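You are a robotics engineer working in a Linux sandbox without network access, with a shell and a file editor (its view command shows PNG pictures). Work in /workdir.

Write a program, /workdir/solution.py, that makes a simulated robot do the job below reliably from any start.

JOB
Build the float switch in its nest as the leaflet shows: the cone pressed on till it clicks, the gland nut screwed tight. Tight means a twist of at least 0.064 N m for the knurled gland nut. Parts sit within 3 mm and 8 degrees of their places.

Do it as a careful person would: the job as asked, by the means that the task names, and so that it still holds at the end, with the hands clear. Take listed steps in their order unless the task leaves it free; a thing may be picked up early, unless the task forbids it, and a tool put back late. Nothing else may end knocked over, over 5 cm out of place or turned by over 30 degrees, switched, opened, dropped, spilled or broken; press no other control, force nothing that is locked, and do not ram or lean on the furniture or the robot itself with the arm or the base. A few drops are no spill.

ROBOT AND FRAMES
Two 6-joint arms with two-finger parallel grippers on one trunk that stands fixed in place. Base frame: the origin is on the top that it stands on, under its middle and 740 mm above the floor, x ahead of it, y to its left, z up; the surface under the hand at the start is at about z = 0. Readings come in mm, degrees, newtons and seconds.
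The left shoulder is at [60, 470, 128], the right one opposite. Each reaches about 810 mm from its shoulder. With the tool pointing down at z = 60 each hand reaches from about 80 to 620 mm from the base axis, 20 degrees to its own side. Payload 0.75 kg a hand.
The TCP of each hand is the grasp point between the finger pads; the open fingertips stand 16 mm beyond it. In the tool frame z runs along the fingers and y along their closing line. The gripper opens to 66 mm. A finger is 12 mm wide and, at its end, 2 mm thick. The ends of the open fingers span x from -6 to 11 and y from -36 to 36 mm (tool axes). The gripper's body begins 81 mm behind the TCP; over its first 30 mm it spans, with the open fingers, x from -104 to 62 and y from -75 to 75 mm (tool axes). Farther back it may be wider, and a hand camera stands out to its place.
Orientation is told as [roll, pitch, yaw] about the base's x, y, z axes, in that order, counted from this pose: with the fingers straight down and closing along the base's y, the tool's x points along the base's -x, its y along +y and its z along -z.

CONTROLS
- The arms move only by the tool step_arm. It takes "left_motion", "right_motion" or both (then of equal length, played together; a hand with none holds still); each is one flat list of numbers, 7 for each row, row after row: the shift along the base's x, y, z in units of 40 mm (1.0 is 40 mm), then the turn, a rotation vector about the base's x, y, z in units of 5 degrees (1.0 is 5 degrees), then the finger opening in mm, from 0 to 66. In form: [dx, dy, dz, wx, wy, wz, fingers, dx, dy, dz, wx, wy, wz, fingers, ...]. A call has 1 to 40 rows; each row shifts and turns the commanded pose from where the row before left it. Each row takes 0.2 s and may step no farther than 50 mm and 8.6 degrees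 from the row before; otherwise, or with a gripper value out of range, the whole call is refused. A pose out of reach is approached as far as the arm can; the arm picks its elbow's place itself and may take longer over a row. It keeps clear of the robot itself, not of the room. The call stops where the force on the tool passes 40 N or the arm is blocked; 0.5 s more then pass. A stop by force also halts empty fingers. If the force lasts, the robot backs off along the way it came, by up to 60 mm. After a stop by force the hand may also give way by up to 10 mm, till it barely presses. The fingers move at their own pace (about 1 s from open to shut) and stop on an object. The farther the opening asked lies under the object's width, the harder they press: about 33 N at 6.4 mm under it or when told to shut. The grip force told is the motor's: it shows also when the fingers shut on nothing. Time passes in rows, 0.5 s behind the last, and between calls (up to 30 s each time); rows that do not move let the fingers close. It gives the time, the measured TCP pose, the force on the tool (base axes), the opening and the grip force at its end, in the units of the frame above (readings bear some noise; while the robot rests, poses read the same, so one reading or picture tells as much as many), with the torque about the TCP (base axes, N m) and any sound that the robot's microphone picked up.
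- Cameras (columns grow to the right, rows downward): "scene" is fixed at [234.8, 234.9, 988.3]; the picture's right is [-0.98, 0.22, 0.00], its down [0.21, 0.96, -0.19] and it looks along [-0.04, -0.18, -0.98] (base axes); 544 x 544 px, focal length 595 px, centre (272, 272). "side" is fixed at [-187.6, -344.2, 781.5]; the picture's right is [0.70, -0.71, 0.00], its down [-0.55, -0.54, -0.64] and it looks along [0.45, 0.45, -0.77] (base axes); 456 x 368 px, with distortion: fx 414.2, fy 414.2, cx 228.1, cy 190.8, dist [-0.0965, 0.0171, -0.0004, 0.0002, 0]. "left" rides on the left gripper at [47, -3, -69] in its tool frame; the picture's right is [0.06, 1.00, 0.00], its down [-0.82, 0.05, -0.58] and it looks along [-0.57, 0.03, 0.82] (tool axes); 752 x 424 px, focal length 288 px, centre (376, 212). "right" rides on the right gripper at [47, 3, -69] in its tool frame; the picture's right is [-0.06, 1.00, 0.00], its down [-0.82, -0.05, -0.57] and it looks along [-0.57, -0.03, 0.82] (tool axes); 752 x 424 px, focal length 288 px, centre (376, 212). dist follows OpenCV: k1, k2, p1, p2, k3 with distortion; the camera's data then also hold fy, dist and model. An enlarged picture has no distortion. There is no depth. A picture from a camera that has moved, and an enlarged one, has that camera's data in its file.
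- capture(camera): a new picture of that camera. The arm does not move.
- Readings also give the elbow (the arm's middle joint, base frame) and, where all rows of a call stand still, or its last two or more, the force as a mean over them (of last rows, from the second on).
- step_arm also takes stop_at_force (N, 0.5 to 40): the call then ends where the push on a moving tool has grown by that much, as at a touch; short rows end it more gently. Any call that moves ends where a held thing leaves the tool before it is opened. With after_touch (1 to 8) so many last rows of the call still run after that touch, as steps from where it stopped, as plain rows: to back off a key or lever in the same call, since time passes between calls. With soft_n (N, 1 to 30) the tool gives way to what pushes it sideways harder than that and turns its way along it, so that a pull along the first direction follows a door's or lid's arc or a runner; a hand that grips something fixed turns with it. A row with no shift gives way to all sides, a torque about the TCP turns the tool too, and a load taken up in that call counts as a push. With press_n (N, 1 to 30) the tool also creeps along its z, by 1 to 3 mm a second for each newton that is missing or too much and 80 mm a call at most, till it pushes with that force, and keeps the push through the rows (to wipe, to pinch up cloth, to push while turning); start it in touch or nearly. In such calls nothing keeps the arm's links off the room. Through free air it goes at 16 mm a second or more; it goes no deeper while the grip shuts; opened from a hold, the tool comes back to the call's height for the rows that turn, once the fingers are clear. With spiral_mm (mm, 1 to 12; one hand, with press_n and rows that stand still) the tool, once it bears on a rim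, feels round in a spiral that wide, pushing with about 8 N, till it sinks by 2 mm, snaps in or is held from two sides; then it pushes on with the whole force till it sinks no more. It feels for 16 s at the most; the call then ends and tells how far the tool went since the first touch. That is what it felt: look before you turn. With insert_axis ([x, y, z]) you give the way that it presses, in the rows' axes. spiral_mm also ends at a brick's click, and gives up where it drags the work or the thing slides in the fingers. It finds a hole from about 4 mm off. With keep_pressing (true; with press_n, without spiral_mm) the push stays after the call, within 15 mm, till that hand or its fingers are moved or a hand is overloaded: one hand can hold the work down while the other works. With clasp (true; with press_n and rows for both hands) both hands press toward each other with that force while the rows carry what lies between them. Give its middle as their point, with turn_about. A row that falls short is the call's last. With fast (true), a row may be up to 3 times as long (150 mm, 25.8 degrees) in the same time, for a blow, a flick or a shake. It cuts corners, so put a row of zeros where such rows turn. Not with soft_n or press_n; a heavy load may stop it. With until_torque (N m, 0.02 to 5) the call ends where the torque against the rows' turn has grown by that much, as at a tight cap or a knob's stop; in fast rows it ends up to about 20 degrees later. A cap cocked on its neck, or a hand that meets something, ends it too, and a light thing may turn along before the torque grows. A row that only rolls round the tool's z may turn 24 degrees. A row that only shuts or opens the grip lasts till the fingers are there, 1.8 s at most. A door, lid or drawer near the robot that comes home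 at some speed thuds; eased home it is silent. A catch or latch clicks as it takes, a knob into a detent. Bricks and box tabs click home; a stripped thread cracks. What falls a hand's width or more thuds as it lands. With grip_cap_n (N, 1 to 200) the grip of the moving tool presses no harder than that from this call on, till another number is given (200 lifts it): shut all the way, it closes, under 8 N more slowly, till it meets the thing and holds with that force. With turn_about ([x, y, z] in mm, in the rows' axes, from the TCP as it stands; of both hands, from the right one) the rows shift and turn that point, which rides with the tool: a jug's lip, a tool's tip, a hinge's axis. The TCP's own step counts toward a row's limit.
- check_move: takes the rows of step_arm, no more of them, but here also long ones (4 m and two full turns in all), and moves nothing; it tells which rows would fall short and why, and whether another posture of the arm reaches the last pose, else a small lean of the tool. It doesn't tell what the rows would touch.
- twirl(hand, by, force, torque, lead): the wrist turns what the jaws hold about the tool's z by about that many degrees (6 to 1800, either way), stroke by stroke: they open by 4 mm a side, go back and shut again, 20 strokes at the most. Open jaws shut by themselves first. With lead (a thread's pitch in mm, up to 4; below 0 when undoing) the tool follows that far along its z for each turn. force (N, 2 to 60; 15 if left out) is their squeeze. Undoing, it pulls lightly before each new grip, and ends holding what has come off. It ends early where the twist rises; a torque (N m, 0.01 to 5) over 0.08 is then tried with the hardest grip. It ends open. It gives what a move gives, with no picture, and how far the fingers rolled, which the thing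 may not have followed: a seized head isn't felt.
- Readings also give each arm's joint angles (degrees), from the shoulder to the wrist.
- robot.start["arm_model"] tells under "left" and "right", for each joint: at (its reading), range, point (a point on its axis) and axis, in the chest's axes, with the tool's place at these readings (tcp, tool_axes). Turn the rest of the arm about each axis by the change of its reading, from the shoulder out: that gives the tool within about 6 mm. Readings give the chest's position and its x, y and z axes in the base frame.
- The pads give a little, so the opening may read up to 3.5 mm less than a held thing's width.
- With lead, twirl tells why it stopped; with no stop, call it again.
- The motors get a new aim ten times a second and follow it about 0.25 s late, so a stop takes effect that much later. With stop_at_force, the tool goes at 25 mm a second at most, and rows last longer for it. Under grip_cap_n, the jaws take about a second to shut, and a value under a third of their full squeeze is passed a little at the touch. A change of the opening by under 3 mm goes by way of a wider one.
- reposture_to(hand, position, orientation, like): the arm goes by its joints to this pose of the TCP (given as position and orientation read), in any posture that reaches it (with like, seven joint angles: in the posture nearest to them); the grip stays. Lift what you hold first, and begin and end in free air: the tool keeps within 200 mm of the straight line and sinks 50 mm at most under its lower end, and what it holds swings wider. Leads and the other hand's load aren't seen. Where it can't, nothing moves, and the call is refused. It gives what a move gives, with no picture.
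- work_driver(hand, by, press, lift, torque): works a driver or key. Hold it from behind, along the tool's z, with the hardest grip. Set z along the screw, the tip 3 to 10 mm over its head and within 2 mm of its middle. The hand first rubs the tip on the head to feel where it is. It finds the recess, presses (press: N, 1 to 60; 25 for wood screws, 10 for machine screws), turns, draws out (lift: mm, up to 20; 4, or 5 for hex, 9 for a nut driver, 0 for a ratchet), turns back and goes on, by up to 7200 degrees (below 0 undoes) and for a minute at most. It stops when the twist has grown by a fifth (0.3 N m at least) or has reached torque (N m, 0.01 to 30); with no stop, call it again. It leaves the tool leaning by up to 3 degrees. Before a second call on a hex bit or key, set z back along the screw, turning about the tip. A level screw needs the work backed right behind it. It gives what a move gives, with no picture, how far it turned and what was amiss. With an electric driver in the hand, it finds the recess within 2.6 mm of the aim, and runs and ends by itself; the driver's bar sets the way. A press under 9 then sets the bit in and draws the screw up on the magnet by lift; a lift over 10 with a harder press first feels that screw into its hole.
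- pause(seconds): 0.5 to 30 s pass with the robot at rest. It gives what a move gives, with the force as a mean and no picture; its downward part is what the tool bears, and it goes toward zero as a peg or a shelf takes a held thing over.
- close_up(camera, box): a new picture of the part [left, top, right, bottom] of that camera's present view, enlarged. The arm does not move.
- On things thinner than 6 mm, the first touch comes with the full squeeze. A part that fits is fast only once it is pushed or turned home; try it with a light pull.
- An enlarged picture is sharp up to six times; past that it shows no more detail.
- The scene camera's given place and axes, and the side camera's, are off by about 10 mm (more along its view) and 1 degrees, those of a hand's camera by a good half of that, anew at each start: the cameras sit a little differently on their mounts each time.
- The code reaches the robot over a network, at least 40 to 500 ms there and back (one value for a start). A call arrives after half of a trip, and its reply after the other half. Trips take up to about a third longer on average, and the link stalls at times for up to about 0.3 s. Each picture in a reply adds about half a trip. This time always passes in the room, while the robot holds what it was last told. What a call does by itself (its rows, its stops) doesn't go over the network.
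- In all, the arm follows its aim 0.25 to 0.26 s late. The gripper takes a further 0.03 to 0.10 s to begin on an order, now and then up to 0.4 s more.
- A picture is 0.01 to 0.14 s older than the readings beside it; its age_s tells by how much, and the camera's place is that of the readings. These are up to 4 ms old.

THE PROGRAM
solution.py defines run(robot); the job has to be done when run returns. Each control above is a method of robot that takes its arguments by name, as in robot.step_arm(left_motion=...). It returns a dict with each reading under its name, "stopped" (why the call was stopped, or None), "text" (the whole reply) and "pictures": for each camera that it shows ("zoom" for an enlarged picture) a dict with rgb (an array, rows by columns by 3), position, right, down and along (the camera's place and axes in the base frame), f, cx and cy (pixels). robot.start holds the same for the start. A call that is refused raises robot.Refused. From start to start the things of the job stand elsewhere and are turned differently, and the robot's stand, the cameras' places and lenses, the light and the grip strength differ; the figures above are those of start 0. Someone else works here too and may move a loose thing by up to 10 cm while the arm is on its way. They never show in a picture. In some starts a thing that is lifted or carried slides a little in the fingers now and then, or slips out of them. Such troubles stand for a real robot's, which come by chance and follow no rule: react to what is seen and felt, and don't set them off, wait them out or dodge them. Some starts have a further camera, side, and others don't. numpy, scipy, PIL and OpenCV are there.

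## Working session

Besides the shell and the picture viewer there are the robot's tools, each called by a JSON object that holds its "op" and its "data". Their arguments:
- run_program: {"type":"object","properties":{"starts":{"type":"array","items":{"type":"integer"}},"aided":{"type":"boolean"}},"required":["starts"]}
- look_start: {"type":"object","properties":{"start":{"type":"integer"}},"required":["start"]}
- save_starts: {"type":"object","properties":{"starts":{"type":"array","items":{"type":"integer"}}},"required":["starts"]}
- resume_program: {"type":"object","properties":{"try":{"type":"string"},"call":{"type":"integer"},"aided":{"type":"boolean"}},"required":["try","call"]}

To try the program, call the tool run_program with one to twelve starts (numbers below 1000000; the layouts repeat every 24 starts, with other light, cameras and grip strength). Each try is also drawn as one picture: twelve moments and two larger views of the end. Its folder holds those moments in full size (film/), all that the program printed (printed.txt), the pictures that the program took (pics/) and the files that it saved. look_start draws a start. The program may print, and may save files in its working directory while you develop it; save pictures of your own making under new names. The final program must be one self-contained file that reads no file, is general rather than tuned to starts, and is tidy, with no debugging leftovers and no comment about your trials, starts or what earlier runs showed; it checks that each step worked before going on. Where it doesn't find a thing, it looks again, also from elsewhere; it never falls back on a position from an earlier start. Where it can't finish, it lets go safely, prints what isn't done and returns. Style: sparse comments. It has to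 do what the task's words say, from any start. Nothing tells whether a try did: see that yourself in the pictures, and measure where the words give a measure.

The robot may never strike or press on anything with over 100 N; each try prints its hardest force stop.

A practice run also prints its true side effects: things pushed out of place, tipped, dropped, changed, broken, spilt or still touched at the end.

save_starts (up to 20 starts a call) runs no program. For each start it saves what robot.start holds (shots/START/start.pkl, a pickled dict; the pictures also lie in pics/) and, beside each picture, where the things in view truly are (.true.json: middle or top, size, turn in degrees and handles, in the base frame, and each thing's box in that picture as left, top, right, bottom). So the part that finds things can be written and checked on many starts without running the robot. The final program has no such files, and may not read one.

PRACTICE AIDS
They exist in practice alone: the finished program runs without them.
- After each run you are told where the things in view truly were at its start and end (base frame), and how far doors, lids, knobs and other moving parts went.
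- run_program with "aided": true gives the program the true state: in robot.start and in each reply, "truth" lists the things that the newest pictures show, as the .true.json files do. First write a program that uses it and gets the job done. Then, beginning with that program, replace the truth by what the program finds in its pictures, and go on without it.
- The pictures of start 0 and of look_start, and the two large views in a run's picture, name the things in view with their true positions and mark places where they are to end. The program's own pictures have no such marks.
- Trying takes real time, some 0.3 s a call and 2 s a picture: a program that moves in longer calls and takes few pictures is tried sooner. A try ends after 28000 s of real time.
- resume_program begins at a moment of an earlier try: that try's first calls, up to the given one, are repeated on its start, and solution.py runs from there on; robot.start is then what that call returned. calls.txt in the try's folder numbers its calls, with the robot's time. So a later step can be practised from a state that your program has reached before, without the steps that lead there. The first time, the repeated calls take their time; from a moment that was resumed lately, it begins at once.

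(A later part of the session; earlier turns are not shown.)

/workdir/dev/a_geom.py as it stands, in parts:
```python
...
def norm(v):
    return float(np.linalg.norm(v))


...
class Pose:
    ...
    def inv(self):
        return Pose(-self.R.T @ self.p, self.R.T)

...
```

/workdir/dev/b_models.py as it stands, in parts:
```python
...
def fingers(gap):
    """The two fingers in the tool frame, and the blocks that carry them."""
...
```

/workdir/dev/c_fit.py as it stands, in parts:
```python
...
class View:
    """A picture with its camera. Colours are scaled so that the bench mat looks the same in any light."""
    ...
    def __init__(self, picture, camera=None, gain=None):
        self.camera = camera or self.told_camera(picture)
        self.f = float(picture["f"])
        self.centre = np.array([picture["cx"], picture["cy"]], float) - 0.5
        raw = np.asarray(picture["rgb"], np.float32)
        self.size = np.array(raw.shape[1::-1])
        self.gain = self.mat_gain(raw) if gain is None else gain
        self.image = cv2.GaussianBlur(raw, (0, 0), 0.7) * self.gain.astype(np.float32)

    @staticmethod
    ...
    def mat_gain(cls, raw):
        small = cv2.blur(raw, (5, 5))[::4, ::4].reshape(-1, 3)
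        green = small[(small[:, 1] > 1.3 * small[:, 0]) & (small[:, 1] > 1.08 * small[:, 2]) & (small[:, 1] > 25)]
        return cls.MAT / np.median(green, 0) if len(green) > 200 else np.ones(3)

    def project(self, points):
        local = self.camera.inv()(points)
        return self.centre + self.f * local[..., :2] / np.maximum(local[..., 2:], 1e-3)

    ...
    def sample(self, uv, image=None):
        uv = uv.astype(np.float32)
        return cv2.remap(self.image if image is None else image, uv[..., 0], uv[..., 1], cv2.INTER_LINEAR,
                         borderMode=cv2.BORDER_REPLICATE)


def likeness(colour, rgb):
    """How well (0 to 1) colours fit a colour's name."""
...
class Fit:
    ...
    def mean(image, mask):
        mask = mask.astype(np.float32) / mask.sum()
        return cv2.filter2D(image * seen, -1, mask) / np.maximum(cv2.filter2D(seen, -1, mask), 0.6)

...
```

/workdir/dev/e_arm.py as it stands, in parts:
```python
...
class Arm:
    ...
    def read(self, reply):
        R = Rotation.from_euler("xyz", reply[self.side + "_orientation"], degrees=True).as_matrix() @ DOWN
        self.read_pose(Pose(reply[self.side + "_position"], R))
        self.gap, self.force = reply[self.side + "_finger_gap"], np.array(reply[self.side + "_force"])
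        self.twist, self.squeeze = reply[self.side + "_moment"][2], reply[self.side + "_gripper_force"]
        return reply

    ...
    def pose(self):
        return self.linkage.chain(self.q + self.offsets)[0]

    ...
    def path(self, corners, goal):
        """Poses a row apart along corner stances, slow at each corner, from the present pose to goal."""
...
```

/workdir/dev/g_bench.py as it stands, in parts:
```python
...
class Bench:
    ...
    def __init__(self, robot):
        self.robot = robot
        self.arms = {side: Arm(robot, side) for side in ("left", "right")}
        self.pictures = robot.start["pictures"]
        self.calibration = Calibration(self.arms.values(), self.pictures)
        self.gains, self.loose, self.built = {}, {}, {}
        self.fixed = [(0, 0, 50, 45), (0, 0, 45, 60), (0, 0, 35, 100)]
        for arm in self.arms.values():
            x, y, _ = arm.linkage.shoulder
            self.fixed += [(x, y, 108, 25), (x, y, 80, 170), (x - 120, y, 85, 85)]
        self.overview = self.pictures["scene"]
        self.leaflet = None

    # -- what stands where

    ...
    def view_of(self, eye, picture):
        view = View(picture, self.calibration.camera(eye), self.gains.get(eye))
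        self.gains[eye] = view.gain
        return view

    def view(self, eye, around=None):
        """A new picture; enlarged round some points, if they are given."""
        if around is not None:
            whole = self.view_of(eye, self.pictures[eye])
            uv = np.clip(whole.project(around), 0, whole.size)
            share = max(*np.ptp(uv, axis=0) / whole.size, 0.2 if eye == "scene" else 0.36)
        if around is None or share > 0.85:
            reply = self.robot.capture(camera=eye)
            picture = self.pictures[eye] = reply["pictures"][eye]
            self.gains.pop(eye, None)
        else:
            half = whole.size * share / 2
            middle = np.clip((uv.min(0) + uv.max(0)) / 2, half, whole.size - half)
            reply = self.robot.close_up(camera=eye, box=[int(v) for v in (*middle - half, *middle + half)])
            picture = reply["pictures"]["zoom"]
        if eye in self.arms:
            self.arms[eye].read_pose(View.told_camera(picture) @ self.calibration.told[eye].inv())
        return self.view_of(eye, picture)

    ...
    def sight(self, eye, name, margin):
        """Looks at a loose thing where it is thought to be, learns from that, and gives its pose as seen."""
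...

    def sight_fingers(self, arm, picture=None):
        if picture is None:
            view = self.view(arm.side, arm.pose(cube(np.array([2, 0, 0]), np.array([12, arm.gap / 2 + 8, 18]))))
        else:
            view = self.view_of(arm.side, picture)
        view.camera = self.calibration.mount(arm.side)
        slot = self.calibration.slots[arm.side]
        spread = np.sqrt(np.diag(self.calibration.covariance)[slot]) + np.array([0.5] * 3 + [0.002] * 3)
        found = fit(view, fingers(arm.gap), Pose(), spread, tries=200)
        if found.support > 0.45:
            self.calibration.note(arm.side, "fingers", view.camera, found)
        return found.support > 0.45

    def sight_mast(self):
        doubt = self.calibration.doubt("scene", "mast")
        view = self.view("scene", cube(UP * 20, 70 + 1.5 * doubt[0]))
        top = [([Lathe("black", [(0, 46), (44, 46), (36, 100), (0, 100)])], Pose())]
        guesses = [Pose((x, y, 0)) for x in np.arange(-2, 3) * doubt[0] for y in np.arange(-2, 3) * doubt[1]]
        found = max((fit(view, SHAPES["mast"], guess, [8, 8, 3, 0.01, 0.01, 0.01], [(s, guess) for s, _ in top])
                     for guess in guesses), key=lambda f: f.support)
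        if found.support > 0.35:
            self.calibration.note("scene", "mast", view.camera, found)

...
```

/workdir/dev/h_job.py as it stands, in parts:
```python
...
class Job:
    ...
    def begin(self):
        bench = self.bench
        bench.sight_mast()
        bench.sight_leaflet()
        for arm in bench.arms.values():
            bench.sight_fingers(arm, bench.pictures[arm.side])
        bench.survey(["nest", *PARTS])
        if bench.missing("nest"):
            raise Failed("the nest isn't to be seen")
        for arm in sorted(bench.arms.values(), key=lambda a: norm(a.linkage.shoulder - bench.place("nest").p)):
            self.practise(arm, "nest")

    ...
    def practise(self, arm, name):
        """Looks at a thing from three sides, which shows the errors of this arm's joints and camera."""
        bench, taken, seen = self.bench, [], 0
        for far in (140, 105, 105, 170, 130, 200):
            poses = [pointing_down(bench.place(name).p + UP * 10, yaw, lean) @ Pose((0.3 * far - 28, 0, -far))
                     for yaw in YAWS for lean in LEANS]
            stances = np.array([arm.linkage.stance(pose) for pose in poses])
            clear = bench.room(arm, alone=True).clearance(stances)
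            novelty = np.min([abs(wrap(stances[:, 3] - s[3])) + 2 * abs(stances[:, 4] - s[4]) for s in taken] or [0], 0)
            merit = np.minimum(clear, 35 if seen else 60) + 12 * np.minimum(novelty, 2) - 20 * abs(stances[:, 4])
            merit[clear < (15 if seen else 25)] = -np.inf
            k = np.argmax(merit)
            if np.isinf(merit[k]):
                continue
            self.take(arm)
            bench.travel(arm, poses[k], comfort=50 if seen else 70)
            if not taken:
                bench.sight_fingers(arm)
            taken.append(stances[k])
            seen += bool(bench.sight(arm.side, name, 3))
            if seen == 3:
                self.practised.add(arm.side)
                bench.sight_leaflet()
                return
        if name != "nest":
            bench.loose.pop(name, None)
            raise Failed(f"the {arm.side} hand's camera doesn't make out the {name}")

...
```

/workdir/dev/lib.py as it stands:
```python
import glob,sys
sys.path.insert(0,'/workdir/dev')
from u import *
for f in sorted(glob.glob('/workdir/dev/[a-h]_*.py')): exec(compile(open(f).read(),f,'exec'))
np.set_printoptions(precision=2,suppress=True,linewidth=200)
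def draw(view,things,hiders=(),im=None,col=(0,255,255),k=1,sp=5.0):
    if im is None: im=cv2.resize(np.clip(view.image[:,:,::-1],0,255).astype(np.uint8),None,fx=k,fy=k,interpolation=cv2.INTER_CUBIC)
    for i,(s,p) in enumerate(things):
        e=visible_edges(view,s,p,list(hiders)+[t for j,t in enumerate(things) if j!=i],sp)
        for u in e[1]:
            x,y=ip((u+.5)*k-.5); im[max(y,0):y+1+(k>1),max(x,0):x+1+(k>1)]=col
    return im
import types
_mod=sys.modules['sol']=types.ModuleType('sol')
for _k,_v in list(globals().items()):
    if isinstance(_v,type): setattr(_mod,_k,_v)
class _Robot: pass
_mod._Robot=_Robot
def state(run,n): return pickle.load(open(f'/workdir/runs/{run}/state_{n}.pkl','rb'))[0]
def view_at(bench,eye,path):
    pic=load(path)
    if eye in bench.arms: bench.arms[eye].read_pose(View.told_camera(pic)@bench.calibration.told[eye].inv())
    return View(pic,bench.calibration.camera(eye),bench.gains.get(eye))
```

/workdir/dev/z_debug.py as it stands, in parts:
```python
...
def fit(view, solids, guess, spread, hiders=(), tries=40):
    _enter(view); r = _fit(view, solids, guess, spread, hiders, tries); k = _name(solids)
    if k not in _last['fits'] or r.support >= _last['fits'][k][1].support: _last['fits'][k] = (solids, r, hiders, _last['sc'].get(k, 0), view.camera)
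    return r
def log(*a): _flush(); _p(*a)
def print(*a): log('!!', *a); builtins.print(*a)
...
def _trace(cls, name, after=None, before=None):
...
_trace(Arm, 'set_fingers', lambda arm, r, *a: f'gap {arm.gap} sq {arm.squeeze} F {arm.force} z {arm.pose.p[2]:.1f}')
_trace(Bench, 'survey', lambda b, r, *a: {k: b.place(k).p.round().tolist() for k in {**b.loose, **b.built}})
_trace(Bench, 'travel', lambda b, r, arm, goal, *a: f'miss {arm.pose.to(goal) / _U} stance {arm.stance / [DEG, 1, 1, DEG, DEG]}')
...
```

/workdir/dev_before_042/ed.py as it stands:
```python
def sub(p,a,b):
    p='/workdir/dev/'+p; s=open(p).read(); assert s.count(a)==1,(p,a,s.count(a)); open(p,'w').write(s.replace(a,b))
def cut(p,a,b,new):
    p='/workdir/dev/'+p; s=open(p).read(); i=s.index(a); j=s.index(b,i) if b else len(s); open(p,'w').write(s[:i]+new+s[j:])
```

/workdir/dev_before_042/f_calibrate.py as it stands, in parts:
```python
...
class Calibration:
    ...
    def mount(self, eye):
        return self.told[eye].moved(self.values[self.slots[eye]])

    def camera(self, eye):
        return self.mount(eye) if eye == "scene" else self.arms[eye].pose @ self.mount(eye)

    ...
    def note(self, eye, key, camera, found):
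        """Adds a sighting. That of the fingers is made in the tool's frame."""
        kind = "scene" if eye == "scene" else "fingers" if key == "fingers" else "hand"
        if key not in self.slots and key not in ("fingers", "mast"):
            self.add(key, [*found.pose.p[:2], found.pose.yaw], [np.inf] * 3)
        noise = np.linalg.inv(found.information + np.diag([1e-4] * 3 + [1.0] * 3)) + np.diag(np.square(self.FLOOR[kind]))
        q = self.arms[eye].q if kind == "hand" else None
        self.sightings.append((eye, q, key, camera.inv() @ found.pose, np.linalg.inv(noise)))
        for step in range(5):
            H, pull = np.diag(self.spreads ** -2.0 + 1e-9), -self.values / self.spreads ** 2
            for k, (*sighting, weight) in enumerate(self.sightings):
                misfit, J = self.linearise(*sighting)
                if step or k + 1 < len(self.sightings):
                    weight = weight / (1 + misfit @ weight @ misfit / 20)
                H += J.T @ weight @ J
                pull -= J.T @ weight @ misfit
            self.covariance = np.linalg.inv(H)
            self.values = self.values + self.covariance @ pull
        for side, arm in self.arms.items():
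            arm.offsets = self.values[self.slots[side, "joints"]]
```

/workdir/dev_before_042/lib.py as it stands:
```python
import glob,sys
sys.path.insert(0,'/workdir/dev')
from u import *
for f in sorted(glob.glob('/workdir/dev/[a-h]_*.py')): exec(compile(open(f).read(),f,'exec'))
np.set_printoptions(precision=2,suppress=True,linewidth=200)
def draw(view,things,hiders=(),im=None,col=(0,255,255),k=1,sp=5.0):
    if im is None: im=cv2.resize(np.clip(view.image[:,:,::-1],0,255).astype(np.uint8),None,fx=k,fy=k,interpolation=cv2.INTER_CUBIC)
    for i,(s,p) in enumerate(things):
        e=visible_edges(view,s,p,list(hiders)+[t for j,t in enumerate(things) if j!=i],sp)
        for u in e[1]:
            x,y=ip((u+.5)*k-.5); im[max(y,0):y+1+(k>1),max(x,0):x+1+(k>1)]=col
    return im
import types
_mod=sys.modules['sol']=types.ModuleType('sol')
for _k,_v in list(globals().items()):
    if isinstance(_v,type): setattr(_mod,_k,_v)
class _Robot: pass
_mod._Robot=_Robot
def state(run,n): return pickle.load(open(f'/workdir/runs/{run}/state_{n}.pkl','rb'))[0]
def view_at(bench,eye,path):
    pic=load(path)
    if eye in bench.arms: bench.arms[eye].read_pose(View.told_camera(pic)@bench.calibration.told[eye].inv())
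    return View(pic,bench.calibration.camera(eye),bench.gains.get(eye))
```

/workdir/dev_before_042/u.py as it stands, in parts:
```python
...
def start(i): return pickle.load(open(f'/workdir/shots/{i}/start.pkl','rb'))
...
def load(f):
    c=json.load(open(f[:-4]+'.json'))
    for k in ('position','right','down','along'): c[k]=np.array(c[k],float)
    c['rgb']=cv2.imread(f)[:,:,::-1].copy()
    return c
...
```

```bash
cd /workdir && cat > dev/t_fing.py <<'EOF'
exec(open('/workdir/dev/lib.py').read())
import os,time
class R: pass
res={}
for s in sorted(map(int,filter(str.isdigit,os.listdir('shots')))):
    r=R(); r.start=pickle.load(open(f'shots/{s}/start.pkl','rb')); b=Bench(r)
    for side,arm in b.arms.items():
        view=b.view_of(side,b.pictures[side]); view.camera=b.calibration.mount(side)
        spread=np.array([5.5]*3+[0.0125]*3); t=time.time()
        f0=fit(view,fingers(arm.gap),Pose(),spread,tries=200)
        fs=[fit(view,fingers(arm.gap),Pose(p),[3,3,3,.0125,.0125,.0125],tries=30) for p in [(x,y,z) for x in (-8,0,8) for y in (-8,0,8) for z in (-8,0,8)]]
        fs.sort(key=lambda f:-f.support); best=fs[0]
        same=[f for f in fs if norm(f.pose((2.5,0,16))-best.pose((2.5,0,16)))<2]
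        other=[f for f in fs if f not in same]
        d=norm(f0.pose((2.5,0,16))-best.pose((2.5,0,16)))
        print(s,side,f'old {f0.support:.2f} best {best.support:.2f} x{len(same)} other {other[0].support if other else 0:.2f} d {d:.1f}',best.pose((2.5,0,16))-(2.5,0,16),view.gain,'***' if d>1.5 else '',f'{time.time()-t:.1f}s')
EOF
python3 dev/t_fing.py
```

```text
0 left old 0.93 best 0.93 x9 other 0.66 d 0.2 [-9.35  0.58  0.58] [0.69 0.83 0.78]  0.4s
0 right old 0.81 best 0.82 x9 other 0.61 d 0.2 [-0.23 -0.54  4.69] [0.82 0.94 0.86]  0.4s
1 left old 0.95 best 0.95 x10 other 0.70 d 0.1 [ 2.31  4.99 -2.08] [0.8  0.99 0.94]  0.4s
1 right old 0.89 best 0.89 x8 other 0.57 d 0.0 [ 1.05  3.43 -6.91] [0.69 0.87 0.82]  0.4s
2 left old 0.92 best 0.92 x6 other 0.69 d 0.1 [-10.19  -3.99   5.63] [0.86 1.03 0.94]  0.4s
2 right old 0.94 best 0.94 x12 other 0.69 d 0.1 [-3.28  3.99  0.45] [0.88 1.04 0.93]  0.4s
3 left old 0.85 best 0.85 x8 other 0.60 d 0.0 [ 0.31  1.73 -5.69] [0.94 1.11 1.09]  0.5s
3 right old 0.84 best 0.84 x8 other 0.54 d 0.0 [ 3.1   1.93 -6.33] [0.91 1.12 1.13]  0.5s
4 left old 0.83 best 0.83 x7 other 0.57 d 0.1 [ 9.59  1.27 -1.3 ] [0.77 0.9  0.82]  0.5s
4 right old 0.84 best 0.85 x8 other 0.59 d 0.2 [-8.44  0.2   2.48] [0.61 0.71 0.62]  0.4s
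5 left old 0.95 best 0.95 x11 other 0.60 d 0.1 [ 2.99 -4.1  -2.41] [0.71 0.8  0.73]  0.4s
5 right old 0.96 best 0.97 x11 other 0.67 d 0.1 [-1.58  2.53 -0.46] [0.75 0.83 0.72]  0.5s
6 left old 0.91 best 0.91 x10 other 0.67 d 0.0 [5.72 1.77 3.14] [0.96 1.01 0.91]  0.4s
6 right old 0.94 best 0.95 x13 other 0.66 d 0.1 [-2.29  0.41 -0.68] [0.74 0.8  0.71]  0.4s
7 left old 0.86 best 0.87 x10 other 0.58 d 0.1 [-1.2  -1.26 -0.91] [0.89 0.94 0.86]  0.4s
7 right old 0.89 best 0.89 x7 other 0.68 d 0.0 [-6.4  -4.36 11.63] [0.99 1.16 1.08]  0.5s
8 left old 0.82 best 0.82 x10 other 0.59 d 0.1 [ 3.16 -0.49  4.89] [0.66 0.84 0.73]  0.5s
8 right old 0.85 best 0.85 x9 other 0.78 d 0.0 [-1.31 -1.33 -0.49] [0.86 0.97 0.92]  0.5s
9 left old 0.86 best 0.87 x12 other 0.73 d 0.1 [-1.74  3.86 -2.61] [0.98 1.2  1.09]  0.5s
9 right old 0.93 best 0.93 x8 other 0.67 d 0.0 [-11.1    2.34   1.7 ] [0.91 1.07 0.97]  0.4s
10 left old 0.88 best 0.88 x11 other 0.65 d 0.1 [-3.01 -3.3   0.65] [0.78 0.92 0.84]  0.5s
10 right old 0.80 best 0.80 x11 other 0.72 d 0.1 [-2.29 -3.45 -2.15] [0.92 1.03 0.93]  0.4s
11 left old 0.78 best 0.78 x8 other 0.55 d 0.1 [0.49 8.04 1.43] [0.99 1.12 1.04]  0.5s
11 right old 0.89 best 0.90 x11 other 0.64 d 0.1 [-1.32 -0.43 -2.3 ] [0.86 0.99 0.93]  0.4s
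12 left old 0.83 best 0.84 x6 other 0.59 d 0.1 [ 3.16  8.33 -2.8 ] [0.88 1.06 1.01]  0.5s
12 right old 0.72 best 0.72 x6 other 0.61 d 0.1 [-2.48  0.19  8.1 ] [0.88 1.06 1.01]  0.5s
13 left old 0.93 best 0.93 x10 other 0.68 d 0.1 [-1.92  6.38 -2.74] [0.69 0.81 0.74]  0.5s
13 right old 0.75 best 0.76 x9 other 0.63 d 0.2 [ 1.72 -3.63  6.33] [0.67 0.8  0.73]  0.5s
14 left old 0.86 best 0.86 x4 other 0.81 d 0.0 [-4.34 -1.62 11.5 ] [0.91 1.1  1.03]  0.5s
14 right old 0.77 best 0.78 x8 other 0.69 d 0.0 [6.18 2.05 2.65] [0.93 1.13 1.04]  0.5s
15 left old 0.82 best 0.82 x6 other 0.58 d 0.1 [5.27 1.96 7.78] [1.04 1.19 1.1 ]  0.5s
15 right old 0.80 best 0.80 x8 other 0.57 d 0.1 [3.15 0.49 0.45] [0.87 1.03 0.96]  0.5s
16 left old 0.91 best 0.91 x8 other 0.63 d 0.1 [-2.5  -3.4   8.97] [0.9  1.05 0.97]  0.4s
16 right old 0.84 best 0.84 x8 other 0.58 d 0.0 [ 1.45 -1.25 -8.08] [1.03 1.23 1.16]  0.4s
17 left old 0.89 best 0.89 x3 other 0.56 d 0.0 [  7.3   -2.33 -15.67] [0.78 0.91 0.87]  0.4s
17 right old 0.84 best 0.84 x7 other 0.60 d 0.0 [ 0.9  -0.11 -8.8 ] [0.75 0.9  0.85]  0.5s
18 left old 0.74 best 0.74 x7 other 0.41 d 0.0 [ 0.18  2.32 -9.16] [0.91 1.05 0.97]  0.4s
18 right old 0.72 best 0.73 x7 other 0.50 d 0.3 [-9.41  5.02  7.  ] [0.86 1.01 0.92]  0.4s
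19 left old 0.76 best 0.80 x5 other 0.76 d 12.4 [ 4.3  -8.1  -6.98] [0.86 0.98 0.96] *** 0.4s
19 right old 0.45 best 0.51 x3 other 0.45 d 11.9 [  4.51  -2.02 -12.73] [0.73 0.96 0.95] *** 0.4s
20 left old 0.84 best 0.84 x9 other 0.76 d 0.1 [-3.18 -0.3  -3.38] [0.89 1.02 0.95]  0.4s
20 right old 0.79 best 0.79 x9 other 0.72 d 0.1 [ 4.74 -1.13  0.01] [0.86 1.05 1.02]  0.4s
21 left old 0.94 best 0.94 x4 other 0.69 d 0.1 [-5.05  5.77 16.4 ] [0.88 0.99 0.89]  0.5s
21 right old 0.76 best 0.76 x6 other 0.59 d 0.1 [ 6.16 -2.28  8.29] [0.56 0.64 0.56]  0.4s
22 left old 0.94 best 0.94 x9 other 0.70 d 0.1 [-4.27 -2.7   6.54] [1.08 1.18 1.15]  0.4s
22 right old 0.93 best 0.93 x9 other 0.61 d 0.0 [ 2.71  2.86 -6.01] [0.94 1.12 1.11]  0.4s
23 left old 0.94 best 0.94 x12 other 0.68 d 0.1 [1.65 5.18 4.89] [0.96 1.11 1.05]  0.4s
23 right old 0.84 best 0.84 x9 other 0.62 d 0.1 [ 1.59  3.76 -0.73] [0.94 1.1  1.03]  0.4s
28 left old 0.82 best 0.82 x9 other 0.50 d 0.1 [ 0.44 -6.77 -1.94] [0.65 0.78 0.68]  0.4s
28 right old 0.68 best 0.69 x11 other 0.47 d 0.2 [-0.13  3.4   4.39] [0.65 0.79 0.7 ]  0.4s
52 left old 0.88 best 0.89 x9 other 0.62 d 0.1 [-7.29  1.31  0.23] [0.95 1.09 0.98]  0.4s
52 right old 0.72 best 0.73 x7 other 0.52 d 0.1 [ 7.5  -1.07  0.66] [0.79 0.96 0.88]  0.4s
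62 left old 0.79 best 0.82 x3 other 0.79 d 9.3 [-8.48  5.31 12.35] [0.73 0.88 0.82] *** 0.5s
62 right old 0.15 best 0.24 x2 other 0.19 d 1.4 [  8.9   -3.03 -10.17] [1.9  1.6  1.77]  0.4s
76 left old 0.86 best 0.86 x10 other 0.45 d 0.1 [ 1.99  6.18 -2.66] [0.81 0.93 0.84]  0.4s
76 right old 0.93 best 0.93 x8 other 0.66 d 0.0 [-0.74  1.08 -6.22] [0.92 1.07 0.99]  0.4s
100 left old 0.95 best 0.95 x11 other 0.66 d 0.1 [-7.38 -2.58  4.54] [0.8  0.91 0.84]  0.4s
100 right old 0.88 best 0.89 x7 other 0.56 d 0.0 [ 0.08  3.63 -7.81] [0.77 0.88 0.8 ]  0.4s
124 left old 0.81 best 0.81 x9 other 0.58 d 0.1 [ 1.01  2.74 -4.48] [0.82 1.   0.98]  0.4s
124 right old 0.70 best 0.71 x9 other 0.47 d 0.1 [ 6.47  1.03 -3.68] [0.74 0.9  0.87]  0.4s
300 left old 0.93 best 0.93 x10 other 0.60 d 0.0 [ 1.48  6.29 -5.27] [0.76 0.87 0.76]  0.4s
300 right old 0.80 best 0.80 x9 other 0.59 d 0.1 [ 1.89  2.54 -3.38] [0.71 0.84 0.75]  0.5s
301 left old 0.88 best 0.89 x12 other 0.47 d 0.2 [ 2.16 -3.06  2.89] [0.72 0.84 0.8 ]  0.4s
301 right old 0.81 best 0.81 x8 other 0.58 d 0.0 [ 6.3   0.34 -7.86] [0.59 0.73 0.72]  0.4s
302 left old 0.90 best 0.91 x7 other 0.62 d 0.0 [ 5.82  6.01 -7.22] [0.69 0.91 0.86]  0.4s
302 right old 0.27 best 0.27 x5 other 0.25 d 0.0 [3.15 4.73 1.21] [1.21 1.12 1.18]  0.4s
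303 left old 0.96 best 0.96 x11 other 0.70 d 0.1 [-1.94  0.78  7.3 ] [1.22 1.33 1.27]  0.4s
303 right old 0.90 best 0.90 x11 other 0.63 d 0.1 [ 5.   -5.76 -1.31] [0.85 0.95 0.89]  0.4s
304 left old 0.90 best 0.91 x12 other 0.65 d 0.1 [ 4.31 -3.48 -3.2 ] [0.88 1.04 0.96]  0.4s
304 right old 0.78 best 0.79 x5 other 0.59 d 0.3 [ 3.51 -8.35  5.64] [0.99 1.14 1.02]  0.4s
305 left old 0.65 best 0.66 x9 other 0.46 d 0.2 [-0.98  2.05  6.52] [0.78 0.94 0.89]  0.5s
305 right old 0.74 best 0.75 x6 other 0.56 d 0.2 [-8.83 -1.82  4.33] [0.92 1.12 1.07]  0.4s
306 left old 0.81 best 0.81 x8 other 0.57 d 0.1 [ 4.04  1.56 -3.93] [0.63 0.74 0.7 ]  0.4s
306 right old 0.89 best 0.89 x9 other 0.65 d 0.1 [ 0.35  2.7  -4.16] [0.67 0.78 0.74]  0.4s
307 left old 0.81 best 0.81 x8 other 0.51 d 0.0 [ 5.83 -2.53 -8.06] [0.76 0.88 0.78]  0.4s
307 right old 0.40 best 0.40 x7 other 0.39 d 0.0 [ 3.3  -5.01 -0.12] [1.01 1.31 1.11]  0.5s
308 left old 0.86 best 0.87 x9 other 0.56 d 0.1 [ 1.44 -3.35 -5.79] [0.69 0.83 0.81]  0.5s
308 right old 0.97 best 0.97 x6 other 0.66 d 0.0 [-9.76 -0.34 -3.48] [0.7  0.85 0.83]  0.4s
309 left old 0.87 best 0.87 x8 other 0.62 d 0.0 [ 3.4  -3.24 11.06] [0.65 0.7  0.58]  0.4s
309 right old 0.84 best 0.84 x9 other 0.65 d 0.2 [-0.89  0.94  4.89] [0.76 0.87 0.77]  0.5s
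310 left old 0.84 best 0.84 x7 other 0.59 d 0.1 [ 7.83  3.34 -0.24] [0.83 0.95 0.87]  0.4s
310 right old 0.94 best 0.94 x11 other 0.68 d 0.0 [ 0.87 -0.6   3.92] [0.78 0.88 0.81]  0.5s
311 left old 0.96 best 0.96 x9 other 0.68 d 0.1 [-8.32 -0.27 -2.04] [1.05 1.21 1.1 ]  0.5s
311 right old 0.82 best 0.83 x11 other 0.60 d 0.1 [ 1.54 -2.24 -2.65] [0.84 1.   0.94]  0.5s
312 left old 0.88 best 0.88 x9 other 0.60 d 0.0 [ 0.94  1.62 -5.24] [0.84 1.   0.93]  0.5s
312 right old 0.85 best 0.86 x9 other 0.65 d 0.2 [0.7  1.84 3.22] [0.89 1.07 1.  ]  0.5s
313 left old 0.85 best 0.85 x10 other 0.51 d 0.1 [-0.18  6.22 -2.6 ] [0.7  0.81 0.72]  0.5s
313 right old 0.77 best 0.78 x11 other 0.54 d 0.1 [-0.95 -1.62 -1.75] [0.71 0.81 0.71]  0.5s
314 left old 0.90 best 0.90 x7 other 0.63 d 0.0 [ 2.33  0.23 -7.36] [0.73 0.92 0.91]  0.5s
314 right old 0.84 best 0.84 x6 other 0.75 d 0.0 [-0.67 -1.24  9.15] [0.7  0.82 0.77]  0.5s
315 left old 0.83 best 0.83 x8 other 0.60 d 0.0 [3.03 0.67 0.66] [0.92 1.07 1.01]  0.5s
315 right old 0.76 best 0.76 x12 other 0.53 d 0.1 [3.69 3.41 0.92] [0.97 1.1  1.  ]  0.5s
316 left old 0.92 best 0.92 x10 other 0.59 d 0.1 [ 4.26 -5.25 -3.32] [0.72 0.87 0.85]  0.5s
316 right old 0.89 best 0.89 x8 other 0.70 d 0.0 [ 2.27  0.03 -5.65] [0.7  0.85 0.83]  0.5s
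317 left old 0.81 best 0.81 x7 other 0.59 d 0.1 [-6.91 -0.52  8.39] [1.16 1.2  1.07]  0.5s
317 right old 0.82 best 0.82 x9 other 0.56 d 0.0 [-4.51  0.42  5.05] [1.   1.08 0.97]  0.5s
318 left old 0.87 best 0.87 x8 other 0.64 d 0.1 [ 2.2  -2.43  5.83] [0.92 1.02 0.88]  0.5s
318 right old 0.95 best 0.95 x7 other 0.51 d 0.1 [-11.27  -5.54   3.76] [1.05 1.18 1.02]  0.5s
```

```bash
cd /workdir && cat > dev/t_fing2.py <<'EOF'
exec(open('/workdir/dev/lib.py').read())
import os,time,re
class R: pass
def merit(view,f,gap):
    line=np.linspace((-2.45,gap/2-2,15),(-11.3,gap/2+0.4,-9),12)
    rgb=view.sample(view.project(f.pose(np.array([line,line*[1,-1,1]]))))
    return f.support*(1-0.7*likeness('black',rgb).mean(1).max())
def test(view,gap):
    fs=[fit(view,fingers(gap),Pose(p),[3,3,3,.0125,.0125,.0125],tries=30) for p in [(x,y,z) for x in (-8,0,8) for y in (-8,0,8) for z in (-12,-4,4,12)]]
    fs.sort(key=lambda f:-merit(view,f,gap)); best=fs[0]
    same=[f for f in fs if norm(f.pose((2.5,0,16))-best.pose((2.5,0,16)))<2.5]
    other=[f for f in fs if f not in same]
    return best.pose((2.5,0,16))-(2.5,0,16),merit(view,best,gap),len(same),merit(view,other[0],gap) if other else 0,best
out=[]
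for run in sorted(glob.glob('runs/04[14]_*'))+sorted(glob.glob('runs/039_*'))+sorted(glob.glob('runs/03[3-7]_*')):
    st=sorted(glob.glob(run+'/state_*.pkl'),key=lambda p:int(re.findall(r'(\d+)\.pkl',p)[0]))
    if not st: continue
    b=pickle.load(open(st[0],'rb'))[0].bench
    calls=[l.split() for l in open(run+'/calls.txt')]
    for side in b.arms:
        first=load(f'{run}/pics/000_{side}.png')
        # pictures of this camera during practise
        mount=b.calibration.told[side]
        now=(b.calibration.mount(side)@mount.inv()).inv()((2.5,0,16))-(2.5,0,16)
        ns=[int(c[0].rstrip(':.')) for c in calls if side in ' '.join(c) and 'close_up' in ' '.join(c)][:1]
        for n in ns:
            p=f'{run}/pics/{n:03d}_zoom.png'
            if not os.path.exists(p): print('no',p); continue
            v=View(load(p),mount); d,m,k,o,best=test(v,66)
            print(run[5:],side,f'merit {m:.2f} sup {best.support:.2f} x{k} other {o:.2f}',d,f'diff {norm(d-now):.1f}',v.gain,'***' if norm(d-now)>1.5 else '')
EOF
head -20 runs/044_start62/calls.txt | cut -c1-150
```

```text
1 0.1 s close_up
2 3.1 s step_arm
3 5.2 s step_arm
4 5.3 s capture
5 5.5 s close_up
6 6.2 s close_up
7 6.4 s close_up
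8 6.8 s close_up
9 7.3 s close_up
10 8.2 s close_up
11 8.7 s close_up
12 8.9 s close_up
13 9.1 s close_up
14 9.3 s close_up
15 13.1 s step_arm
16 13.2 s close_up
17 13.4 s close_up
18 20.8 s step_arm
19 20.9 s close_up
20 25.4 s step_arm
```

```bash
cd /workdir && python3 - <<'EOF'
s=open('dev/t_fing2.py').read()
s=s[:s.index("    calls=[l.split()")]+'''    log=open(run+'/log.txt').read()
    vs=[int(x) for x in re.findall(r'\\[(\\d+)\\] fingers',log)][2:4]; sides=re.findall(r'\\npractise\\((\\w+)',log)[:2]
    hand=[p for p in sorted(glob.glob(run+'/pics/*_zoom.png')) if json.load(open(p[:-3]+'json'))['position'][2]<500]
    for v_,side in zip(vs,sides):
        mount=b.calibration.told[side]
        now=(b.calibration.mount(side)@mount.inv()).inv()((2.5,0,16))-(2.5,0,16)
        v=View(load(hand[v_-vs[0]]),mount); d,m,k,o,best=test(v,66)
        print(run[5:],side,f'merit {m:.2f} sup {best.support:.2f} x{k} other {o:.2f}',d,f'diff {norm(d-now):.1f}','***' if norm(d-now)>1.5 else '')
'''
open('dev/t_fing2.py','w').write(s.replace('import os,','import json,os,'))
EOF
python3 dev/t_fing2.py 2>&1 | awk '{print}' | sort -k4,4n | (head -22; echo ...; grep '\*\*\*')
```

```text
034_start0 right merit 0.13 sup 0.38 x4 other 0.12 [-4.21 -1.21  9.24] diff 5.9 ***
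039_start13 right merit 0.16 sup 0.20 x1 other 0.15 [  8.82   3.23 -12.45] diff 21.7 ***
039_start13 left merit 0.19 sup 0.30 x2 other 0.18 [  0.74   2.65 -10.52] diff 9.3 ***
041_start49 right merit 0.22 sup 0.47 x6 other 0.21 [-3.14 -0.65  4.48] diff 0.2 
039_start21 right merit 0.23 sup 0.46 x5 other 0.20 [ 6.14 -2.33  8.59] diff 0.3 
044_start61 left merit 0.23 sup 0.51 x9 other 0.22 [-0.98  4.79  1.79] diff 0.1 
034_start3 left merit 0.24 sup 0.37 x2 other 0.22 [  1.71 -11.25  -8.95] diff 13.4 ***
041_start66 right merit 0.24 sup 0.62 x8 other 0.19 [-1.18  5.53 -2.85] diff 0.1 
044_start61 right merit 0.25 sup 0.52 x4 other 0.24 [ 10.86   2.48 -12.39] diff 0.2 
041_start49 left merit 0.26 sup 0.46 x7 other 0.21 [-7.87  5.47  4.76] diff 0.2 
039_start16 right merit 0.27 sup 0.71 x7 other 0.20 [ 1.36 -1.26 -7.78] diff 0.2 
044_start54 left merit 0.27 sup 0.66 x9 other 0.26 [-0.64  3.41  2.32] diff 0.1 
039_start16 left merit 0.29 sup 0.63 x7 other 0.19 [-2.66 -3.4   9.83] diff 0.4 
039_start14 right merit 0.32 sup 0.32 x6 other 0.20 [6.2  2.   2.91] diff 0.2 
041_start52 right merit 0.33 sup 0.58 x7 other 0.23 [ 7.47 -1.1   0.93] diff 0.2 
039_start21 left merit 0.34 sup 0.64 x5 other 0.24 [-5.12  5.8  16.6 ] diff 0.2 
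041_start52 left merit 0.34 sup 0.62 x9 other 0.20 [-7.42  1.34  0.75] diff 0.2 
044_start53 left merit 0.36 sup 0.49 x7 other 0.25 [ 1.64  0.08 -8.01] diff 0.2 
041_start53 left merit 0.38 sup 0.52 x7 other 0.27 [ 1.65  0.08 -8.03] diff 0.2 
039_start22 left merit 0.39 sup 0.73 x10 other 0.19 [-4.35 -2.76  6.85] diff 0.1 
044_start54 right merit 0.40 sup 0.78 x7 other 0.28 [ 6.44 -0.65 -3.91] diff 0.1 
039_start10 left merit 0.44 sup 0.62 x11 other 0.34 [-3.11 -3.24  0.94] diff 0.1 
...
```

```bash
cd /workdir && cat > /tmp/sh.py <<'EOF'
exec(open('/workdir/dev/lib.py').read())
import re
ims=[]
for run,k in (('034_start0',1),('039_start13',0),('039_start13',1),('041_start49',1),('039_start21',1),('044_start61',0),('034_start3',0),('041_start66',1),('039_start16',1)):
    v=int(re.findall(r'\[(\d+)\] fingers',open(f'runs/{run}/log.txt').read())[2+k]); im=cv2.imread(f'runs/{run}/v{v:03d}.jpg'); ims.append(cv2.resize(im,(600,338)))
cv2.imwrite('pics/a.png',np.vstack([np.hstack(ims[i:i+3]) for i in (0,3,6)]))
EOF
python3 /tmp/sh.py
```

```text
(no output)
```

View /workdir/pics/a.png

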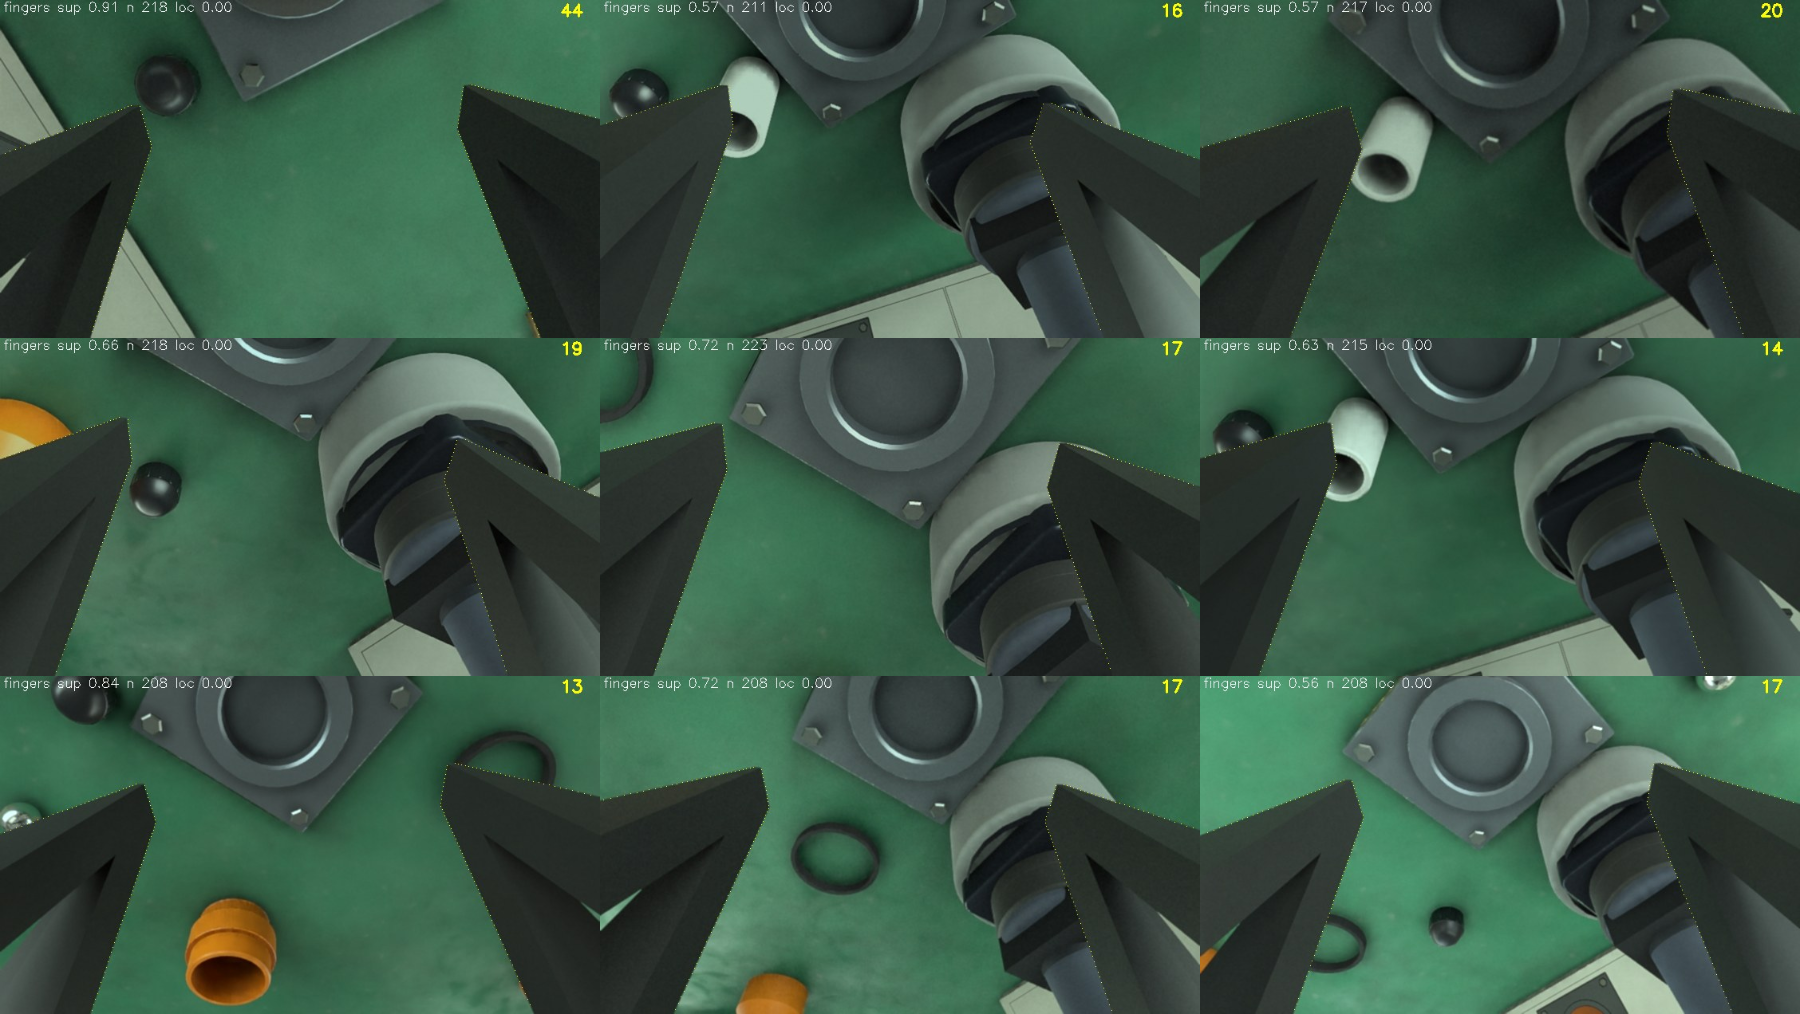

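```bash
cd /workdir && cat > /tmp/g.py <<'EOF'
exec(open('/workdir/dev/lib.py').read())
for run in ('041_start52',):
  for side in ('left','right'):
    for p in sorted(glob.glob(f'runs/{run}/pics/*_{side}.png'))[:8]:
        pic=load(p); raw=np.asarray(pic['rgb'],np.float32); small=cv2.blur(raw,(5,5))[::4,::4].reshape(-1,3)
        n=((small[:,1]>1.3*small[:,0])&(small[:,1]>1.08*small[:,2])&(small[:,1]>25)).mean()
        print(p[-14:],View(pic).gain,f'{n:.2f}',raw.mean().round())
for run in ('044_start62','044_start57','044_start54'):
    for p in sorted(glob.glob(f'runs/{run}/pics/*_zoom.png'))[8:22]:
        pic=load(p)
        if pic['position'][2]>500: continue
        raw=np.asarray(pic['rgb'],np.float32); small=cv2.blur(raw,(5,5))[::4,::4].reshape(-1,3)
        n=((small[:,1]>1.3*small[:,0])&(small[:,1]>1.08*small[:,2])&(small[:,1]>25)).mean()
        print(run,p[-12:],View(pic).gain,f'{n:.2f}',raw.mean().round())
    print([ (s,View(load(f'runs/{run}/pics/000_{s}.png')).gain) for s in ('left','right')])
EOF
python3 /tmp/g.py
```

```text
s/000_left.png [0.95 1.09 0.98] 0.53 81.0
s/140_left.png [0.99 1.13 1.02] 0.48 77.0
s/147_left.png [0.98 1.1  1.  ] 0.51 76.0
s/153_left.png [0.95 1.06 0.96] 0.46 77.0
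s/159_left.png [1.07 1.16 1.06] 0.41 72.0
s/166_left.png [1.05 1.16 1.06] 0.44 77.0
s/234_left.png [0.87 1.   0.9 ] 0.48 89.0
s/240_left.png [1.09 1.21 1.1 ] 0.52 69.0
/000_right.png [0.79 0.96 0.88] 0.39 92.0
/046_right.png [0.74 0.89 0.82] 0.37 85.0
/173_right.png [0.74 0.88 0.81] 0.38 102.0
/180_right.png [0.85 1.   0.93] 0.48 84.0
/186_right.png [0.85 0.98 0.92] 0.39 86.0
/193_right.png [0.84 0.97 0.91] 0.38 91.0
/199_right.png [0.84 0.96 0.9 ] 0.48 89.0
/311_right.png [0.77 0.9  0.84] 0.38 97.0
044_start62 018_zoom.png [0.88 1.07 1.01] 0.42 77.0
044_start62 019_zoom.png [0.88 1.02 0.98] 0.56 87.0
044_start62 022_zoom.png [0.93 1.07 1.02] 0.45 75.0
044_start62 024_zoom.png [0.9  1.06 1.01] 0.59 76.0
044_start62 029_zoom.png [0.85 1.12 1.01] 0.21 89.0
044_start62 033_zoom.png [1.17 1.31 1.25] 0.52 63.0
044_start62 037_zoom.png [1.12 1.24 1.19] 0.47 66.0
044_start62 043_zoom.png [0.84 0.97 0.93] 0.61 85.0
044_start62 045_zoom.png [0.9  1.02 1.  ] 0.56 79.0
044_start62 058_zoom.png [0.84 1.   0.95] 0.65 80.0
044_start62 061_zoom.png [0.91 1.1  1.05] 0.60 71.0
[('left', array([0.73, 0.88, 0.82])), ('right', array([1.9 , 1.6 , 1.77]))]
044_start57 017_zoom.png [1.   1.16 1.01] 0.51 71.0
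044_start57 021_zoom.png [1.1  1.12 1.01] 0.51 70.0
044_start57 023_zoom.png [1.18 1.24 1.11] 0.51 66.0
044_start57 028_zoom.png [0.76 1.01 0.9 ] 0.44 87.0
044_start57 032_zoom.png [1.04 1.19 1.11] 0.56 70.0
044_start57 036_zoom.png [0.98 1.16 1.07] 0.54 69.0
044_start57 040_zoom.png [1.14 1.23 1.1 ] 0.63 65.0
044_start57 044_zoom.png [1.12 1.21 1.08] 0.63 67.0
044_start57 054_zoom.png [1.15 1.21 1.08] 0.39 56.0
044_start57 057_zoom.png [1.16 1.2  1.09] 0.35 57.0
044_start57 080_zoom.png [1.15 1.21 1.09] 0.45 66.0
[('left', array([0.91, 1.03, 0.91])), ('right', array([1.36, 1.21, 1.27]))]
044_start54 019_zoom.png [1.52 1.6  1.45] 0.42 46.0
044_start54 023_zoom.png [1.43 1.54 1.4 ] 0.48 54.0
044_start54 027_zoom.png [1.34 1.5  1.34] 0.44 54.0
044_start54 032_zoom.png [0.97 1.15 1.03] 0.44 70.0
044_start54 033_zoom.png [1.01 1.17 1.06] 0.52 68.0
044_start54 036_zoom.png [1.07 1.24 1.12] 0.44 65.0
044_start54 040_zoom.png [1.07 1.23 1.11] 0.46 68.0
044_start54 046_zoom.png [1.37 1.48 1.34] 0.65 51.0
044_start54 049_zoom.png [1.53 1.6  1.47] 0.63 47.0
044_start54 059_zoom.png [1.16 1.31 1.17] 0.37 52.0
044_start54 065_zoom.png [1.29 1.46 1.31] 0.33 47.0
[('left', array([0.88, 1.01, 0.91])), ('right', array([1.13, 1.23, 1.11]))]
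```

```bash
cd /workdir && cat > /tmp/e3.py <<'EOF'
exec(open('/workdir/dev/ed.py').read())
sub('c_fit.py', '''        self.image = cv2.GaussianBlur(raw, (0, 0), 0.7) * self.gain.astype(np.float32)
''', '''        self.image = cv2.GaussianBlur(raw, (0, 0), 0.7) * np.float32(1 if self.gain is None else self.gain)
''')
sub('c_fit.py', '''        return cls.MAT / np.median(green, 0) if len(green) > 200 else np.ones(3)
''', '''        return cls.MAT / np.median(green, 0) if len(green) > 0.15 * len(small) else None
''')
sub('g_bench.py', '''            self.gains.pop(eye, None)
''', '')
sub('g_bench.py', '''        self.overview = self.pictures["scene"]
''', '''        self.overview = self.pictures["scene"]
        self.gains = {eye: View(picture).gain for eye, picture in self.pictures.items()}
        self.backdrops = {side: [self.pictures[side]["rgb"]] for side in self.arms}
''')
sub('g_bench.py', 'self.gains, self.loose, self.built = {}, {}, {}', 'self.loose, self.built = {}, {}')
sub('g_bench.py', 'self.calibration.camera(eye), self.gains.get(eye))', 'self.calibration.camera(eye), self.gains[eye])')
cut('g_bench.py', '    def sight_fingers(', '    def sight_mast(', '''    def sight_fingers(self, arm):
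        """Finds a camera's place by the open fingers. Of all its pictures so far, each pixel's greenest is taken."""
        eye = arm.side
        self.view(eye)
        self.backdrops[eye].append(self.pictures[eye]["rgb"])
        stack = np.array(self.backdrops[eye], np.float32)
        greenest = np.argmax([cv2.blur(rgb @ np.float32([-1, 2, -1]), (3, 3)) for rgb in stack], 0)
        rgb = np.take_along_axis(stack, greenest[None, :, :, None], 0)[0]
        view = View({**self.pictures[eye], "rgb": rgb}, self.calibration.told[eye], self.gains[eye])
        beside = np.linspace((-2.5, arm.gap / 2 - 2, 15), (-11.3, arm.gap / 2 + 0.4, -9), 12) * [[[1, 1, 1]], [[1, -1, 1]]]

        def merit(found):
            return found.support * (1 - 0.7 * likeness("black", view.sample(view.project(found.pose(beside)))).mean(1).max())

        guesses = [Pose((x, y, z)) for x in (-8, 0, 8) for y in (-8, 0, 8) for z in (-12, -4, 4, 12)]
        found = max((fit(view, fingers(arm.gap), guess, [3, 3, 3, 0.012, 0.012, 0.012], tries=30) for guess in guesses),
                    key=merit)
        if merit(found) > 0.5:
            self.calibration.note(eye, "fingers", view.camera, found)
        return merit(found) > 0.5

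''')
sub('f_calibrate.py', '''        """Adds a sighting. That of the fingers is made in the tool's frame."""
        kind = "scene" if eye == "scene" else "fingers" if key == "fingers" else "hand"
''', '''        """Adds a sighting. That of the fingers is made in the tool's frame, and takes the place of an older one."""
        kind = "scene" if eye == "scene" else "fingers" if key == "fingers" else "hand"
        self.sightings = [s for s in self.sightings if not (s[0] == eye and s[2] == key == "fingers")]
''')
sub('h_job.py', '''        for arm in bench.arms.values():
            bench.sight_fingers(arm, bench.pictures[arm.side])
''', '')
sub('h_job.py', '''            if not taken:
                bench.sight_fingers(arm)
            taken.append(stances[k])
            seen += bool(bench.sight(arm.side, name, 3))
            if seen == 3:''', '''            taken.append(stances[k])
            mounted |= bench.sight_fingers(arm)
            seen += bool(bench.sight(arm.side, name, 3))
            if mounted and seen >= 3:''')
sub('h_job.py', 'bench, taken, seen = self.bench, [], 0', 'bench, taken, seen, mounted = self.bench, [], 0, False')
sub('z_debug.py', "_trace(Bench, 'survey'", "_trace(Bench, 'sight_fingers', lambda b, r, arm: f'mount {b.calibration.values[b.calibration.slots[arm.side]] / _U} gain {b.gains[arm.side]}')\n_trace(Bench, 'survey'")
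EOF
python3 /tmp/e3.py; grep -n "len(self.calibration.sightings)" dev/g_bench.py
cat > /tmp/g.py <<'EOF'
exec(open('/workdir/dev/lib.py').read())
import os
for eye in ('scene','left','right'):
    o=[]
    for s in sorted(map(int,filter(str.isdigit,os.listdir('shots')))):
        raw=np.asarray(pickle.load(open(f'shots/{s}/start.pkl','rb'))['pictures'][eye]['rgb'],np.float32); small=cv2.blur(raw,(5,5))[::4,::4].reshape(-1,3)
        o.append(((small[:,1]>1.3*small[:,0])&(small[:,1]>1.08*small[:,2])&(small[:,1]>25)).mean())
    print(eye,np.sort(o)[:16])
EOF
python3 /tmp/g.py
```

```text
160:            self.loose[name] = name if name == "nest" else (name, len(self.calibration.sightings))
scene [0.37 0.42 0.42 0.44 0.44 0.46 0.46 0.46 0.47 0.48 0.48 0.48 0.49 0.49 0.5  0.5 ]
left [0.05 0.22 0.25 0.28 0.29 0.29 0.32 0.36 0.38 0.39 0.4  0.4  0.4  0.41 0.43 0.43]
right [0.04 0.05 0.05 0.05 0.06 0.09 0.11 0.16 0.2  0.22 0.26 0.33 0.33 0.33 0.34 0.36]
```

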